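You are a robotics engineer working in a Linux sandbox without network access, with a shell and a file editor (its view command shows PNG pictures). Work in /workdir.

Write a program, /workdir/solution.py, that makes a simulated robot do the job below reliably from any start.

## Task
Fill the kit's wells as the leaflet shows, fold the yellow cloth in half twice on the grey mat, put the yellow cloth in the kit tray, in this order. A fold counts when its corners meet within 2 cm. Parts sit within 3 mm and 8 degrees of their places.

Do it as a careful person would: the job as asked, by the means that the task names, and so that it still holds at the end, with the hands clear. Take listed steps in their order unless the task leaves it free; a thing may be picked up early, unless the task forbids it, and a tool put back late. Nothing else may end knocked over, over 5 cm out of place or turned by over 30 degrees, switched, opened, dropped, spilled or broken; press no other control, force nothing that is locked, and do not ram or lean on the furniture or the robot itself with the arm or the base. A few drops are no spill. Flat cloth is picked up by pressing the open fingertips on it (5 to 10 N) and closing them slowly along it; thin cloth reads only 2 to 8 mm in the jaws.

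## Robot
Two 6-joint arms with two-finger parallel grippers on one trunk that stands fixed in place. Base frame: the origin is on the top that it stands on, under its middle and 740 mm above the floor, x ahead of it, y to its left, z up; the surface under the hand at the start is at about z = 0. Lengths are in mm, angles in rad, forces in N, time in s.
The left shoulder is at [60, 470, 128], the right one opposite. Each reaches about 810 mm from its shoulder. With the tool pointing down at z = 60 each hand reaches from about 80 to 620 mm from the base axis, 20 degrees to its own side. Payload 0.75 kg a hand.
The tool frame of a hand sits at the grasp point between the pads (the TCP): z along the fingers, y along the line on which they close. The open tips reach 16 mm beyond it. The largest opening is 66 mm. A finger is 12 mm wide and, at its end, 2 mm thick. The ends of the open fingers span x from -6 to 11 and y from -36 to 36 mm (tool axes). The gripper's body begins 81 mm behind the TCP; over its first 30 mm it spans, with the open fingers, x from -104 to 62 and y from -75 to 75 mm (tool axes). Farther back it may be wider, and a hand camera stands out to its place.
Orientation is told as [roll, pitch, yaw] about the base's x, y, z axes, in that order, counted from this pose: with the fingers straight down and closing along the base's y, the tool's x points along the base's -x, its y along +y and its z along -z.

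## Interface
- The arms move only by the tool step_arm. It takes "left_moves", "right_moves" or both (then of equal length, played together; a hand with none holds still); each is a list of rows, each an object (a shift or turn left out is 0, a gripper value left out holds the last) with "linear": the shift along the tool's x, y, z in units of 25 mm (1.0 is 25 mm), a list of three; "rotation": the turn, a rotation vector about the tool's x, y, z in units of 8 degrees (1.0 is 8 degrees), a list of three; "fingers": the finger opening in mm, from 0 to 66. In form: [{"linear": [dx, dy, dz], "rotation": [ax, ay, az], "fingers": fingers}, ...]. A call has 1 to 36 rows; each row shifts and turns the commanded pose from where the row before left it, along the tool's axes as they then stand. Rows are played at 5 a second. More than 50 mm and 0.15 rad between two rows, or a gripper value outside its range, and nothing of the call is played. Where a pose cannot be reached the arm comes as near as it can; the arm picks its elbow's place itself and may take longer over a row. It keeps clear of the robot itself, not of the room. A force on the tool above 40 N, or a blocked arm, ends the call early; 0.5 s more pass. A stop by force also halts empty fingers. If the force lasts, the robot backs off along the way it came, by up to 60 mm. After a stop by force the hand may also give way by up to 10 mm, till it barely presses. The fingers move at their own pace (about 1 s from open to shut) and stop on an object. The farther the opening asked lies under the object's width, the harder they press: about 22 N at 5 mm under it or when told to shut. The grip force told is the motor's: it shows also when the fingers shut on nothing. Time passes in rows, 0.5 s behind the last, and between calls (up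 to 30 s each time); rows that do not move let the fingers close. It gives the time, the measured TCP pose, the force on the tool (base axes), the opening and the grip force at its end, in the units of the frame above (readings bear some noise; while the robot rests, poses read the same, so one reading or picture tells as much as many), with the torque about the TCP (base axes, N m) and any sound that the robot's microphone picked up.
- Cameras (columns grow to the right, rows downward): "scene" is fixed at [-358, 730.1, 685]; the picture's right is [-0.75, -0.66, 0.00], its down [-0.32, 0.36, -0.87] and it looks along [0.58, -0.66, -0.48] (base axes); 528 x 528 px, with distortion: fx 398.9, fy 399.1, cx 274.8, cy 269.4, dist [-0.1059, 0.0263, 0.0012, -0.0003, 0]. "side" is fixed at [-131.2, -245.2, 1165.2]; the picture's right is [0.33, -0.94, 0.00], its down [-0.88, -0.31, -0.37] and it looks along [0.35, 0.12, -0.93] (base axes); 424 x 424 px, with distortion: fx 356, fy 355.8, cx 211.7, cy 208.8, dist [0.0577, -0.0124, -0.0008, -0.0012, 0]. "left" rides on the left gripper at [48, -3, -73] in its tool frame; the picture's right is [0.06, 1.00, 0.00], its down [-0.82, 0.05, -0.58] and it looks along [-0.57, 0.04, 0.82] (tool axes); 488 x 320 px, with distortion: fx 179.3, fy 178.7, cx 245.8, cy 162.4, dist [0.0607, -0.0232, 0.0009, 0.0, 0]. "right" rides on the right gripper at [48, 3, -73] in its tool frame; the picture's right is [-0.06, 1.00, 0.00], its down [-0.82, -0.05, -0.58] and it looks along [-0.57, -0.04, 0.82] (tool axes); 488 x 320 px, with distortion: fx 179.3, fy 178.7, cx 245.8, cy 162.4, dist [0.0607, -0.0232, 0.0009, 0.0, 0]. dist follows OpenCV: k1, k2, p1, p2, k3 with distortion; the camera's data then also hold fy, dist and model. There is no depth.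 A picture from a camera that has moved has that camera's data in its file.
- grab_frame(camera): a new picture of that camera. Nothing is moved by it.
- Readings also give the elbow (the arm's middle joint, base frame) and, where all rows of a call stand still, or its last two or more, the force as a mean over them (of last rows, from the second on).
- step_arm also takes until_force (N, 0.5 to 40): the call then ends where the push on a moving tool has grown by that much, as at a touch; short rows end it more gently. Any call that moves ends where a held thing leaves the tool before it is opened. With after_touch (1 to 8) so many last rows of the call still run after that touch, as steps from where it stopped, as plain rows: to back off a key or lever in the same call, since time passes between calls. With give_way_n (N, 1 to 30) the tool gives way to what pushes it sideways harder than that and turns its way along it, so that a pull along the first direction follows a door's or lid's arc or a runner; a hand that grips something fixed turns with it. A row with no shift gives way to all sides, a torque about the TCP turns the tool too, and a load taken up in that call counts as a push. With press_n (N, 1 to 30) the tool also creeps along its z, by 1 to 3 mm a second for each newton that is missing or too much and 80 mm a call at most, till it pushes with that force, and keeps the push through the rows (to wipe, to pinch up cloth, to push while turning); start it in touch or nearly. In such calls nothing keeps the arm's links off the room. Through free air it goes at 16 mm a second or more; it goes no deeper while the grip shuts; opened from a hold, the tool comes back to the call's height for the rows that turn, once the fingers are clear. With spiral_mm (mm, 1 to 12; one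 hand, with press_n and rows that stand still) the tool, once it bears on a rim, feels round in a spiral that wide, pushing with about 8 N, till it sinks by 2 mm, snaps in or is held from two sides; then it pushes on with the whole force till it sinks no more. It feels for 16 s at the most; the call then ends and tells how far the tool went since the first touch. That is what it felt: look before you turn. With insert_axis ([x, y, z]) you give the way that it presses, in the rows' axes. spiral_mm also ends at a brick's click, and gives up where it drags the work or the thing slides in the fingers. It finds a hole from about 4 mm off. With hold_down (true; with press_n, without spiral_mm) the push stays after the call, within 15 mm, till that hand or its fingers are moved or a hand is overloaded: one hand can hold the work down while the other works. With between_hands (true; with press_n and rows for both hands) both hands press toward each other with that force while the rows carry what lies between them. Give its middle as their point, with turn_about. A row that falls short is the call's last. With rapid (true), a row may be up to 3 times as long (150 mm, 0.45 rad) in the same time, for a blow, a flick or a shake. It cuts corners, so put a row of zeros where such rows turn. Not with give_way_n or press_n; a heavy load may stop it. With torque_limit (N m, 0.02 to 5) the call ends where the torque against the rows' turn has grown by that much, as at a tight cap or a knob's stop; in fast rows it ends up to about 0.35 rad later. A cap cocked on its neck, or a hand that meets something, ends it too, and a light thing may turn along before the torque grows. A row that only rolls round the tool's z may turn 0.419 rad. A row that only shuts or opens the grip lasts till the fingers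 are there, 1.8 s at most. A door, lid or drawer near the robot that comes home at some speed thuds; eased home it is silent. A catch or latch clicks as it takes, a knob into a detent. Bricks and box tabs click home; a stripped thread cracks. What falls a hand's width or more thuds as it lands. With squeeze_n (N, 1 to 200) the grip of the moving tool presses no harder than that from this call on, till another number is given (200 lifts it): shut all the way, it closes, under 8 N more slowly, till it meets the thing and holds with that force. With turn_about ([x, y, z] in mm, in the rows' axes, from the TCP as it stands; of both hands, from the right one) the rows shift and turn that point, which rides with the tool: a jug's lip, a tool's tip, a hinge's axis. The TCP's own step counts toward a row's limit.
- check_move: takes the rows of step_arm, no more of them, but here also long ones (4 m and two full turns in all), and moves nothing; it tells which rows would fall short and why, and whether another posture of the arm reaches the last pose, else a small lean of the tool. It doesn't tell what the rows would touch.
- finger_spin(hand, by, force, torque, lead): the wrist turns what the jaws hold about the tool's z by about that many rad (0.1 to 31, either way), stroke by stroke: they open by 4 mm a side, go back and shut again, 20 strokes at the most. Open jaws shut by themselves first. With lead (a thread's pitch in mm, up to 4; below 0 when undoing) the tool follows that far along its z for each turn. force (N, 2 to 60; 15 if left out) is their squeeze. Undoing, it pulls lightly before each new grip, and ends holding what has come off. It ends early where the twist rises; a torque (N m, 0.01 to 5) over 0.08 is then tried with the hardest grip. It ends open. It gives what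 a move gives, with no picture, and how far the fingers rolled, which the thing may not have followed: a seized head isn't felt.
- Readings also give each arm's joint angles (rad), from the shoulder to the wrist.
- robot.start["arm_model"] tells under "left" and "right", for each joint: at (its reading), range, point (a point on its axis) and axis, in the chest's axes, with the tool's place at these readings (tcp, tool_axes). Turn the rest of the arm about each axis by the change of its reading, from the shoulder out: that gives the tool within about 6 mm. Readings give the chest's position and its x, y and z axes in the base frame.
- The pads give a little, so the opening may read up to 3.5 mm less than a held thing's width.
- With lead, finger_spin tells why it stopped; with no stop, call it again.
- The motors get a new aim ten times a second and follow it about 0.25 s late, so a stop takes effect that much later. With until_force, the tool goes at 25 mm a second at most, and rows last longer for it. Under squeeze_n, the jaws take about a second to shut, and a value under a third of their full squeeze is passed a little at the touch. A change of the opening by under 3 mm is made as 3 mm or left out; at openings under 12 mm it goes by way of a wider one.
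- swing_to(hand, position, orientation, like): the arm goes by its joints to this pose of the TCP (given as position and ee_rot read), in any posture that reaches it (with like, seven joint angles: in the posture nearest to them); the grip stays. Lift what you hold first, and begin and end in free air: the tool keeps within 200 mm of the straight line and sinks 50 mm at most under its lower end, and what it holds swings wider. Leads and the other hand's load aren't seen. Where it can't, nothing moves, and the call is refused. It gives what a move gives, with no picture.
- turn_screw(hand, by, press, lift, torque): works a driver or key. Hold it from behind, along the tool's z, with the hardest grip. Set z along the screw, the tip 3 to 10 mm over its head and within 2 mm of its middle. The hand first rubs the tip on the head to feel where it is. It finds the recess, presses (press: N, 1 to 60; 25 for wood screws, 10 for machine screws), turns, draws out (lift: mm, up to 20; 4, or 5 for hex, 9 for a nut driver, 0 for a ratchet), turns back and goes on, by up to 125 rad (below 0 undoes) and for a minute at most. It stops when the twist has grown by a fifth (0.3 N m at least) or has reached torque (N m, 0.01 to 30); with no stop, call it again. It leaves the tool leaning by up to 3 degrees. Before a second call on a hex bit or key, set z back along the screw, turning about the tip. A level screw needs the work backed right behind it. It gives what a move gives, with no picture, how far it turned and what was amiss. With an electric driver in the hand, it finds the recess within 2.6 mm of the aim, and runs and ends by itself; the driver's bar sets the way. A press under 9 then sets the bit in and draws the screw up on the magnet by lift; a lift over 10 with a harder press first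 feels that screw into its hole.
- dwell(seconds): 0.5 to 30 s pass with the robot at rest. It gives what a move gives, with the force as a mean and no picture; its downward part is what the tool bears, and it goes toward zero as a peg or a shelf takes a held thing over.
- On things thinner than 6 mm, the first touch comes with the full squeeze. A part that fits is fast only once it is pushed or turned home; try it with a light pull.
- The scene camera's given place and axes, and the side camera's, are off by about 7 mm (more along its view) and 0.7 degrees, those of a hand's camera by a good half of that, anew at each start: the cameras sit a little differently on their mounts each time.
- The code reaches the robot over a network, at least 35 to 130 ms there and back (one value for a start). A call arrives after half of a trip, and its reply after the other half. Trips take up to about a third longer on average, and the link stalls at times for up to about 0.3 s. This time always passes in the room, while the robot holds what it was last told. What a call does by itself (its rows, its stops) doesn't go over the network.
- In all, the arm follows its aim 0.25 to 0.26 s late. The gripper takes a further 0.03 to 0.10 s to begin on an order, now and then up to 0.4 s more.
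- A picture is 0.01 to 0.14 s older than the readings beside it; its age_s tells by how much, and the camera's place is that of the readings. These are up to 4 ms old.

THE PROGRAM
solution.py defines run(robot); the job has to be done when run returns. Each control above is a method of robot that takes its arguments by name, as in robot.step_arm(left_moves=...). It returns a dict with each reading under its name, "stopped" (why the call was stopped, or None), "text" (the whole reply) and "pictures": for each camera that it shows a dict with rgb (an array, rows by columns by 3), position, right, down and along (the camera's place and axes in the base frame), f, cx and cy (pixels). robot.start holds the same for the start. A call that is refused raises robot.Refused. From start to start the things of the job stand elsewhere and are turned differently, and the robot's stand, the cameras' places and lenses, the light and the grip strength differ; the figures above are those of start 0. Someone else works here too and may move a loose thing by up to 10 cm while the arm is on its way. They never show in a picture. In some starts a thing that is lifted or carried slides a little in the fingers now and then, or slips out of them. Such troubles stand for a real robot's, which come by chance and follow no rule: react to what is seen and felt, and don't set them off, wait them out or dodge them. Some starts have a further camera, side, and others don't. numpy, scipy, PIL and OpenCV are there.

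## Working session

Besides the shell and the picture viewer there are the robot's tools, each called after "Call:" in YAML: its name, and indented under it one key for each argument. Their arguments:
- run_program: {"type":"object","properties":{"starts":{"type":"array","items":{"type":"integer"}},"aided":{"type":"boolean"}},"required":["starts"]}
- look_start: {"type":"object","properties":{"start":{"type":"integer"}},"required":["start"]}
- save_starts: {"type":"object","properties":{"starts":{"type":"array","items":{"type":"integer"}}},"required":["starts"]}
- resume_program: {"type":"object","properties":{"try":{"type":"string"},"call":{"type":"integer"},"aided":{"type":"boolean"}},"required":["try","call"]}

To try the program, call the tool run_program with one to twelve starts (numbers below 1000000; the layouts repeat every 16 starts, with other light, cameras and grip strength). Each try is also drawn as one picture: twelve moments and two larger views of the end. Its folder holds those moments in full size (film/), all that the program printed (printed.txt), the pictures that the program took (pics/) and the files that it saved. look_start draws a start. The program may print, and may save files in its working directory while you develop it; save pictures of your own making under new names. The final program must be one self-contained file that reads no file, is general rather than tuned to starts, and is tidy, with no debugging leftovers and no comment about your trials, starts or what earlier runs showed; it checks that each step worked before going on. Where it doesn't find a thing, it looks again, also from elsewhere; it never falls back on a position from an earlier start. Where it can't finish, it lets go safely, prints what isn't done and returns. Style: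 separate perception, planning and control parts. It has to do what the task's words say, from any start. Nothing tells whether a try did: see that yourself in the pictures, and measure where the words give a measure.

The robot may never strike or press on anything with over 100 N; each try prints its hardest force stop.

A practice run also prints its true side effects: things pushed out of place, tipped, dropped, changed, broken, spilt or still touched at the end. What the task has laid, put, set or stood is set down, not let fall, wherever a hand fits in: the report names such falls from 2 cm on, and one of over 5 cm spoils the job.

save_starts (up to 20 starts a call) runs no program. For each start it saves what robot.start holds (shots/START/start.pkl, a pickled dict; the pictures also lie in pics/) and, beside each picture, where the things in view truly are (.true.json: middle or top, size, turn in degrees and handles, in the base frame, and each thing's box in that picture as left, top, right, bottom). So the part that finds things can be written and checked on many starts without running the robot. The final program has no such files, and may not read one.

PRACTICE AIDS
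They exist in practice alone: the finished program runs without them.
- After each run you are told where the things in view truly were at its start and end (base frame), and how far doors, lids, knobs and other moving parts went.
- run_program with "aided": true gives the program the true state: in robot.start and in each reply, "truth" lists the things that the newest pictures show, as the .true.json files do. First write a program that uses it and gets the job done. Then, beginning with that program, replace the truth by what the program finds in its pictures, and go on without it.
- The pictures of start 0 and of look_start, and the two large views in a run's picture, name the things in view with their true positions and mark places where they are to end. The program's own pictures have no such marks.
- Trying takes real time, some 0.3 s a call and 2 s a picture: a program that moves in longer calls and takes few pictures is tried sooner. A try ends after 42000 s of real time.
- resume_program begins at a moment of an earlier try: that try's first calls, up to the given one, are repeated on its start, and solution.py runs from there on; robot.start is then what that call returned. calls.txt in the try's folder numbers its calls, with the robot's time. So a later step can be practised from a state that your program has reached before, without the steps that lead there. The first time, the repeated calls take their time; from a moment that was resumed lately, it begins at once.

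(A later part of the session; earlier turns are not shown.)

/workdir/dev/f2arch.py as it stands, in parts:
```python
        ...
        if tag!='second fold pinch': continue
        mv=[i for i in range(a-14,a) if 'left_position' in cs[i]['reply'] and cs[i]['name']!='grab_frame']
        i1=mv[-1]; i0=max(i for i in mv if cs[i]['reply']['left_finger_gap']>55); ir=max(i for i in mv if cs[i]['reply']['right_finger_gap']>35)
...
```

```bash
cd /workdir; sed -i 's/range(a-14,a)/range(a-30,a)/' dev/f2arch.py; python3 dev/f2arch.py 039 040 041 042 043
```

```text
run      in0T in0B | shutT(l,t) shutB(l,t) | mid | inset zl zr top0 top1 gl gr pitch | Tb Bt Tt  max
042/186   49   48 |   9   7   9   5 |   1 |  26  13  14  34  34  6.0 4.8  -0 |   3  -1  -1   7
042/184   52   50 |   8   5   7   6 |  -1 |  27  12  24  37  38  4.7 4.2  21 |  -0  -1  -3   7
040/154   54   51 |  11   4  12   3 |   4 |  24  14  18  34  34  5.2 4.6  -0 |  -1   2  -2   8
041/168   49   48 |   4  10   4   9 |  -3 |  26  13  18  33  34  5.7 5.4  21 |  -2  -2  -0  10
042/175   51   49 |  12   4  10   4 |  -1 |  28  13  16  33  35  6.2 4.8   0 |   1  -1  -2  10
041/166   64   62 |   4   6   1   6 |  -1 |  31  12  21  35  37  4.6 4.8   0 |  -3  -3  -2  10
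040/159   52   51 |  11   4  12   4 |   2 |  27  13  18  35  35  5.1 4.4  -0 |   2  -0  -2  11
041/167   51   50 |   8   5   9   4 |  -2 |  29  14  15  35  36  5.9 6.2   0 |  -1  -1  -5  12
043/187   42   43 |  14   8  12   8 |  -0 |  13  13  18  33  35  3.4 1.8  -0 |  -4   2  -2  12
040/160   69   66 |   2   6   1   6 |  -4 |  31  12  22  42  43  4.8 2.9   0 |  -3  -4  -8  13
042/179   65   64 |   5  -1   4   1 |   0 |  29  13  24  37  38  5.5 3.1   0 |   2   4  -0  13
043/189   57   54 |   5   4   4   4 |   0 |  20  11  15  38  38  4.4 4.8  -0 |  -4   0   0  14
040/162   55   54 |   7   8   5   6 |  -3 |  30  14  14  36  36  4.9 3.2   7 |  -0  -3  -6  14
041/168   58   57 |   4   3   4   2 |   0 |  32  14  14  36  36  6.2 4.9  22 |   1   2   3  14
040/160   61   59 |   4   1   3   1 |  -1 |  28  14  15  37  35  4.8 2.9   0 |  -5  -2  -3  14
039/148   54   53 |  10   2   9   2 |   2 |  25  14  21  36  36  4.3 3.2  -0 |  -1   0   0  14
040/155   56   54 |   8   1   8   1 |   1 |  31  13  15  39  39  4.8 3.0  -0 |  -2   3   1  15
043/195   47   46 |  10   9   8   9 |   1 |  18  12  15  34  33  4.8 2.3  -0 |  -7   3  -3  15
041/174   56   55 |  11   0  11   0 |   4 |  29  12  16  35  35  6.0 3.1   7 |  -2   1   2  15
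043/197   51   50 |   8   7   6   5 |  -2 |  16  12  19  39  39  4.6 4.2  -0 |  -4  -4  -5  16
041/170   57   56 |  10   5   9   3 |   4 |  27  13  14  38  40  4.2 3.1   0 |  -4   2   2  16
042/183   53   52 |  11   1  12   1 |   4 |  24  13  15  37  37  5.0 4.3   0 |  -3   1  -1  16
041/173   51   48 |   7   9   5  10 |  -1 |  28  13  19  38  39  4.6 4.0   1 |  -6  -4  -2  16
040/151   59   57 |   1   8   1   8 |  -6 |  30  12  20  38  38  4.8 5.2   0 |  -8  -4  -9  16
039/146   57   55 |   2  11   1   9 |  -5 |  29  12  22  36  41  3.6 3.2   7 |  -1  -5  -4  16
041/174   58   58 |   5   6   3   5 |  -2 |  30  13  22  37  38  4.2 2.9   7 |   1  -2  -6  16
040/151   58   58 |   7   6   6   4 |   1 |  31  14  21  34  35  4.4 5.2  -0 |  -4   4   4  16
041/165   58   56 |   2   6   2   6 |  -3 |  31  13  22  37  37  4.2 3.1   0 |  -4  -3  -2  16
040/161   62   61 |   5   8   4   4 |   1 |  31  13  21  42  40  4.8 4.0  -0 |  -1  -4  -5  16
040/155   52   52 |   9   6   9   4 |   0 |  30  15  16  37  37  4.8 5.2   0 |  -2   2  -6  16
043/192   59   58 |   1   8   1   8 |  -4 |  28  14  24  39  39  4.8 3.4   0 |   0  -5 -10  16
042/181   60   58 |   8   2   7   4 |  -3 |  32  14  22  38  41  4.1 3.2   0 |   2   4  -1  16
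040/157   58   55 |   3   7   3   7 |  -3 |  29  13  16  37  37  3.9 4.5   0 |  -4  -2  -0  16
039/143   56   56 |   6   7   6   4 |  -1 |  26  15  20  40  41  4.7 3.0   0 |  -3  -0  -5  17
039/140   62   60 |   4   1   3   1 |  -2 |  27  12  18  36  37  4.2 3.1  -0 |  -5   2   2  17
040/159   60   59 |   9   0   9  -1 |   1 |  27  14  20  35  35  4.4 3.0  -1 |  -2   1   2  17
040/162   55   54 |   7   4   7   3 |  -1 |  32  13  17  37  36  4.8 3.6  21 |  -4   2   2  17
041/164   52   50 |   9   6  12  10 |   2 |  29  14  17  33  36  4.3 4.6   1 |   2  -1 -11  17
043/198   62   57 |   2   5   2   4 |  -1 |  28  13  22  40  39  4.8 3.7   7 |  -4  -3  -3  18
039/144   49   49 |  10   8  11   4 |  -2 |  27  13  20  36  36  4.8 4.5   0 |   2  -2  -2  18
041/170   60   57 |   5   4   4   4 |   0 |  31  13  17  41  41  3.6 2.9   0 |  -2   4   2  18
043/188   60   56 |  11  13   5   6 |   0 |  28  12  18  43  42  4.0 3.5  -0 |  -4  -2  -8  19
039/147   61   59 |   1   6   1   6 |  -4 |  28  15  24  37  38  3.9 3.9  -0 |  -7  -6  -6  19
041/167   48   48 |  14   9  12   2 |  -1 |  26  13  14  33  36  4.6 5.1   0 |  -5  -4   0  19
042/176   52   51 |  10   4  10   4 |   1 |  25  12  18  34  34  4.5 3.0  -0 |  -1   4   3  19
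039/141   59   58 |   5  18   4   1 |  -1 |  32  15  18  36  41  4.4 3.0   0 |  -4   1  -7  19
040/158   47   46 |  13   5  13   5 |   1 |  24  13  17  34  33  4.6 3.6  -0 |  -5   3   1  20
040/156   63   62 |   7   0   6   0 |   1 |  31  12  22  38  39  4.9 3.1   0 |   1   5   0  20
039/150   58   55 |   6   2   6   2 |  -1 |  28  13  19  36  36  4.6 4.9   0 |  -6   4   3  20
042/177   52   50 |  11   2  12   2 |   1 |  26  13  14  37  36  4.8 3.7  -0 |  -4   5   7  20
042/182   59   58 |   7   0   7   0 |   2 |  30  13  14  36  35  4.8 4.4  -0 |  -3   6   7  21
039/149   51   50 |   9   8   8   7 |  -1 |  29  16  21  35  38  5.0 4.5  -0 |  -3  -1 -12  21
040/156   51   52 |   7   6   7   5 |  -0 |  22  15  15  35  35  4.3 3.1  -0 |  -1  12  13  21
043/193   54   47 |   7  22   7  11 |  -1 |  26  13  14  37  41  3.9 5.1   0 |  -6  -2  -7  21
040/158   60   59 |  20  18  21  11 |  -0 |  26  12  14  38  39  4.3 3.6  -0 |  -1  13   4  22
042/185   61   59 |   4   3   2   3 |  -2 |  25  14  22  36  38  5.3 3.1  21 |   8  -4  -6  22
042/180   52   55 |   9   1  10   0 |   1 |  25  13  14  36  36  4.7 3.4   0 |   8  11  10  24
041/163   60   58 |   6  11   6   8 |   1 |  29  12  20  39  41  4.7 3.1   0 |   9  -6 -14  24
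041/166   63   61 |   1   6  -0   6 |  -6 |  29  13  18  40  41  4.0 2.3   1 |  -7   5   2  25
043/190   60   54 |   8   8   7   8 |   1 |  29  12  18  37  38  4.4 2.4  14 |  -1  -8 -17  25
042/179   54   53 |   7  15   8  11 |   3 |  26  13  20  39  37 10.5 4.7  -0 |  -2 -14 -17  29
042/178   45   42 |  12   9  -0  10 |   3 |  24  13  14  35  36  4.5 2.2   7 |  -5  -5  -2  29
041/169   63   47 |   4  -1   4   0 |  -2 |  22  12  24  38  39  5.1 5.5  21 | -22 -17 -17  32
041/171   48   46 |   4  27   1  27 |  -0 |  22  13  16  40  41  4.2 4.5  -0 |  -6 -19 -20  38
039/142   66   64 |   4  10  -0   6 |  -1 |  30  12  19  39  41  4.4 3.1   7 |  -5  -7 -13  41
040/152   54   50 |   3  14   0  15 |   3 |  21  15  28  42  42  7.4 1.9  28 |  -5 -17 -18  42
042/181   49   45 |  30  -1  29  -1 |  -1 |  22  13  23  39  41  5.3 4.1  -0 |  -3  28  21  55
042/180   57   55 |   7   8   7   3 |   3 |  26  12  15  35  34  8.8 3.2  -0 | -28   1 -29  95
043/194   49   48 |   6  17   1  16 |   4 |  24  12  20  35  35  8.7 4.2  21 | -32 -15 -32 119
043/196   52   49 |   7   9   7   1 |   4 |  23  12  19  32  33  8.5 4.5   7 | -65 -12 -64 133
```

```bash
cd /workdir; head -12 exps/041.py | cut -c1-260; for s in $(seq 163 174); do grep -E "VARIANT|REACH|RESULT (second|smooth|stow)|smooth pinch" runs/041_start$s/log.txt | sed -E 's/\| seen.*//; s/^\[[0-9]+ /'$s' /; s/RESULT //; s/pairs \[([0-9]+, ){5}//' | cut -c1-130; done
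```

```text
import sys; sys.path.insert(0,'/workdir/dev')
from job import *
state=dict(forced=0)
def before(r):
    P.CLASP_REACH,P.SMOOTHING_HEIGHT=(128,131,134)[START%3],(55,70)[START%2]; r.say('PARAM',P.CLASP_REACH,P.SMOOTHING_HEIGHT)
def after(r,c,kind):
    if kind=='peel': state['forced']=1
    wanted='smooth' if START%12<4 else 'stow'
    if kind==wanted and r.time<600 and not state['forced'] and c.outline.has_form(c.form):
        state['forced']=1; c.spoilt=True; r.say('FORCED')
run=job(860,after,before)
163 397s] second fold 24] C [[-92, -106, 9], [-94, -83, 1], [-100, -92, 2], [-102, -98, 7]] 29.0 
163 431s] smooth pinch [[-123, -78, 9], [-122, -56, 1], [-130, -64, 2], [-132, -70, 7]] [[0, 0, 11]] [3.4] 27.0
163 450s] smooth 23] C [[-108, -86, 9], [-110, -64, 1], [-116, -72, 3], [-116, -78, 6]] 31.0 
164 344s] second fold 17] C [[-103, -98, 8], [-108, -85, 1], [-115, -87, 2], [-115, -88, 6]] 26.0 
164 421s] smooth pinch [[-112, -79, 6], [-124, -62, 1], [-132, -62, 1], [-130, -63, 7]] [[0, 0, 3]] [4.0] 29.0
164 439s] smooth 28] C [[-116, -75, 6], [-131, -58, 1], [-137, -57, 1], [-136, -57, 7]] 22.0 
165 446s] second fold 16] C [[-106, -92, 6], [-91, -93, 1], [-102, -90, 1], [-107, -93, 4]] 20.0 
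165 461s] smooth pinch [[-130, -75, 6], [-116, -78, 1], [-127, -74, 1], [-131, -75, 4]] [[0, 0, 9]] [3.6] 21.0
165 479s] smooth 14] C [[-132, -68, 6], [-123, -73, 1], [-134, -69, 2], [-136, -68, 5]] 14.0 
165 510s] stow 10] C [[-139, -65, 11], [-135, -69, 5], [-140, -65, 5], [-143, -64, 10]] 17.0 
166 417s] second fold 25] C [[-97, -94, 1], [-114, -89, 6], [-119, -84, 5], [-113, -87, 7]] 32.0 
166 502s] smooth pinch [[-117, -64, 1], [-132, -53, 6], [-135, -47, 5], [-121, -57, 6]] [[0, 0, 3]] [4.4] 33.0
166 519s] smooth 21] C [[-124, -75, 1], [-135, -66, 7], [-137, -60, 7], [-122, -68, 7]] 34.0 
166 828s] second fold 10] C [[-105, -94, 1], [-112, -91, 4], [-114, -94, 7], [-105, -92, 7]] 23.0 
166 907s] smooth pinch [[-116, -73, 1], [-123, -69, 5], [-124, -72, 8], [-109, -72, 7]] [[0, 0, 4]] [3.6] 27.0
166 924s] smooth 18] C [[-127, -65, 1], [-134, -61, 5], [-135, -63, 8], [-117, -64, 7]] 29.0 
166 959s] stow 36] C [[-151, -52, 5], [-156, -48, 12], [-158, -46, 14], [-122, -52, 10]] 39.0 
167 427s] second fold 19] C [[-108, -92, 11], [-93, -96, 1], [-108, -92, 1], [-108, -96, 11]] 19.0 
167 447s] smooth pinch [[-134, -65, 11], [-122, -68, 1], [-137, -62, 1], [-136, -66, 10]] [[0, 0, 8]] [5.5] 18.0
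167 464s] smooth 16] C [[-127, -76, 12], [-122, -77, 1], [-136, -71, 1], [-135, -75, 10]] 25.0 
167 886s] second fold 12] C [[-119, -87, 12], [-112, -83, 4], [-121, -83, 8], [-122, -84, 10]] 19.0 
167 899s] smooth pinch [[-133, -69, 12], [-125, -66, 4], [-134, -65, 8], [-135, -65, 10]] [[0, 0, 6]] [5.3] 20.0
167 916s] smooth 11] C [[-136, -69, 12], [-128, -67, 5], [-137, -65, 8], [-138, -65, 10]] 19.0 
167 948s] stow 9] C [[-134, -66, 17], [-129, -66, 9], [-134, -64, 13], [-135, -64, 15]] 18.0 
168 428s] second fold 10] C [[-108, -89, 10], [-107, -91, 1], [-112, -89, 1], [-111, -91, 6]] 13.0 
168 444s] smooth pinch [[-127, -70, 10], [-125, -71, 1], [-130, -69, 1], [-130, -72, 6]] [[0, 0, 8]] [4.6] 21.0
168 462s] smooth 8] C [[-128, -75, 9], [-127, -76, 1], [-131, -74, 1], [-132, -77, 6]] 14.0 
168 789s] second fold 14] C [[-104, -104, 5], [-91, -103, 1], [-102, -106, 2], [-104, -104, 4]] 18.0 
168 807s] smooth pinch [[-135, -65, 5], [-122, -68, 1], [-133, -69, 2], [-135, -66, 4]] [[0, 0, 6]] [5.4] 22.0
168 826s] smooth 12] C [[-126, -83, 6], [-115, -84, 1], [-125, -86, 2], [-126, -84, 4]] 16.0 
168 860s] stow 8] C [[-143, -52, 10], [-137, -55, 5], [-142, -54, 7], [-143, -53, 9]] 17.0 
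169 537s] second fold 32] C [[-90, -92, 1], [-87, -69, 9], [-110, -88, 16], [-108, -89, 22]] 22.0 
169 558s] smooth pinch [[-116, -70, 1], [-107, -47, 10], [-133, -62, 17], [-130, -64, 23]] [[0, 0, 8]] [3.4] 23.0
169 577s] smooth 30] C [[-119, -73, 1], [-110, -50, 10], [-134, -65, 19], [-130, -66, 25]] 25.0 
170 462s] second fold 16] C [[-105, -96, 6], [-94, -100, 1], [-105, -98, 1], [-109, -97, 3]] 20.0 
170 480s] smooth pinch [[-130, -68, 6], [-122, -74, 1], [-132, -70, 1], [-135, -68, 3]] [[0, 0, 9]] [4.4] 23.0
170 498s] smooth 13] C [[-130, -75, 7], [-124, -81, 1], [-135, -79, 2], [-136, -76, 4]] 12.0 
170 814s] second fold 18] C [[-104, -96, 5], [-90, -99, 1], [-105, -98, 1], [-108, -95, 2]] 22.0 
170 834s] smooth pinch [[-131, -62, 6], [-120, -67, 1], [-134, -65, 1], [-135, -61, 3]] [[0, 0, 7]] [4.9] 22.0
170 852s] smooth 16] C [[-131, -69, 6], [-122, -73, 1], [-135, -71, 2], [-136, -67, 3]] 16.0 
170 885s] stow 9] C [[-136, -62, 10], [-133, -65, 5], [-140, -64, 6], [-139, -61, 8]] 20.0 
171 389s] second fold 38] C [[-91, -102, 6], [-110, -86, 1], [-121, -80, 2], [-92, -100, 4]] 26.0 
173 557s] second fold 16] C [[-103, -103, 6], [-92, -105, 1], [-108, -101, 1], [-108, -105, 4]] 17.0 
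173 571s] smooth pinch [[-131, -68, 7], [-125, -71, 1], [-139, -65, 1], [-139, -68, 5]] [[0, 0, 10]] [3.8] 21.0
173 589s] smooth 15] C [[-119, -86, 8], [-117, -87, 1], [-131, -82, 1], [-130, -86, 5]] 16.0 
173 679s] stow 30] C [[-112, -72, 11], [-134, -64, 5], [-138, -59, 6], [-139, -61, 11]] 27.0 
174 354s] second fold 16] C [[-111, -94, 7], [-100, -87, 1], [-110, -88, 1], [-115, -90, 6]] 20.0 
174 373s] smooth pinch [[-131, -74, 7], [-121, -69, 1], [-131, -69, 1], [-134, -71, 6]] [[0, 0, 7]] [3.4] 27.0
174 391s] smooth 12] C [[-134, -68, 7], [-127, -65, 1], [-136, -65, 1], [-138, -64, 6]] 15.0 
174 430s] stow 9] C [[-132, -67, 11], [-134, -63, 5], [-138, -62, 6], [-138, -62, 11]] 17.0 
174 815s] second fold 15] C [[-112, -91, 13], [-104, -95, 1], [-114, -93, 2], [-114, -92, 4]] 17.0 
174 829s] smooth pinch [[-126, -69, 14], [-118, -74, 1], [-128, -71, 2], [-129, -70, 3]] [[0, 0, 8]] [3.4] 23.0
174 847s] smooth 15] C [[-135, -65, 13], [-127, -70, 1], [-137, -67, 2], [-137, -66, 4]] 15.0 
174 882s] stow 15] C [[-134, -68, 20], [-132, -71, 5], [-137, -71, 6], [-137, -69, 8]] 20.0 
```

```bash
cd /workdir && ls && diff -r old/042 src; wc -l src/*.py
```

```text
dev
exps
final.py
old
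pics
runs
shots
solution.py
src
start0
diff -r old/042/55_cloth_plans.py src/55_cloth_plans.py
140c140
< ARCH_DRAW, ARCH_HEIGHTS = 45, {"right": 22, "left": 13}
---
> ARCH_DRAW, ARCH_HEIGHTS, ARCH_INSETS = 45, {"right": 22, "left": 13}, {"right": 14, "left": 18}
143c143
< # Where the folded edge is laid, the best place first, and the way there: x in that place's frame, z, and a swerve in degrees.
---
> # Where the folded edge is laid, the best place first, and the way there: x in that place's frame, z, and a swerve and a tilt in degrees.
145c145
< STRIP_WAY = [(-178, 155, 0), (-158, 129, 0), (-113, 117, 0), (-22, 26, 0), (0, 7, 0)]
---
> STRIP_WAY = [(-178, 155, 0, 0), (-158, 129, 0, 0), (-113, 117, 0, 0), (-22, 26, 0, 0), (0, 7, 0, 0)]
147c147
< PACKET_WAY = [(-190, 155, -20), (-170, 129, -20), (-133, 116, 0), (-48, 25, 0), (-30, 11, 0), (0, 9, 0)]
---
> PACKET_WAY = [(-190, 155, -20, 0), (-170, 129, -20, 0), (-133, 116, 0, 0), (-48, 25, 0, 38), (-26, 11, 0, 38), (0, 9, 0, 0)]
237c237
<         for x, z, swerve in way:
---
>         for x, z, swerve, tilt in way:
239c239
<             stops[name].append(Stop(frame([0, slack - spots["right"], z]), -frame.R[:, 0], level=z < 30))
---
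>             stops[name].append(Stop(frame([0, slack - spots["right"], z]), -frame.R[:, 0], level=z < 30, tilt=tilt * DEG * (name == "left")))
405c405
<             stops = folding_stops(line * Pose(ARCH_DRAW * Y), {"right": half - 14, "left": 18 - half}, place, PACKET_WAY)
---
>             stops = folding_stops(line * Pose(ARCH_DRAW * Y), {"right": half - ARCH_INSETS["right"], "left": ARCH_INSETS["left"] - half}, place, PACKET_WAY)
   254 src/10_geometry.py
    55 src/20_parts.py
   217 src/30_views.py
   201 src/35_scene.py
   133 src/40_find_parts.py
   167 src/45_find_cloth.py
   225 src/50_paths.py
   443 src/55_cloth_plans.py
   273 src/60_control.py
   150 src/65_grips.py
    49 src/80_job.py
   168 src/82_kit.py
   108 src/84_cloth.py
  2443 total
```

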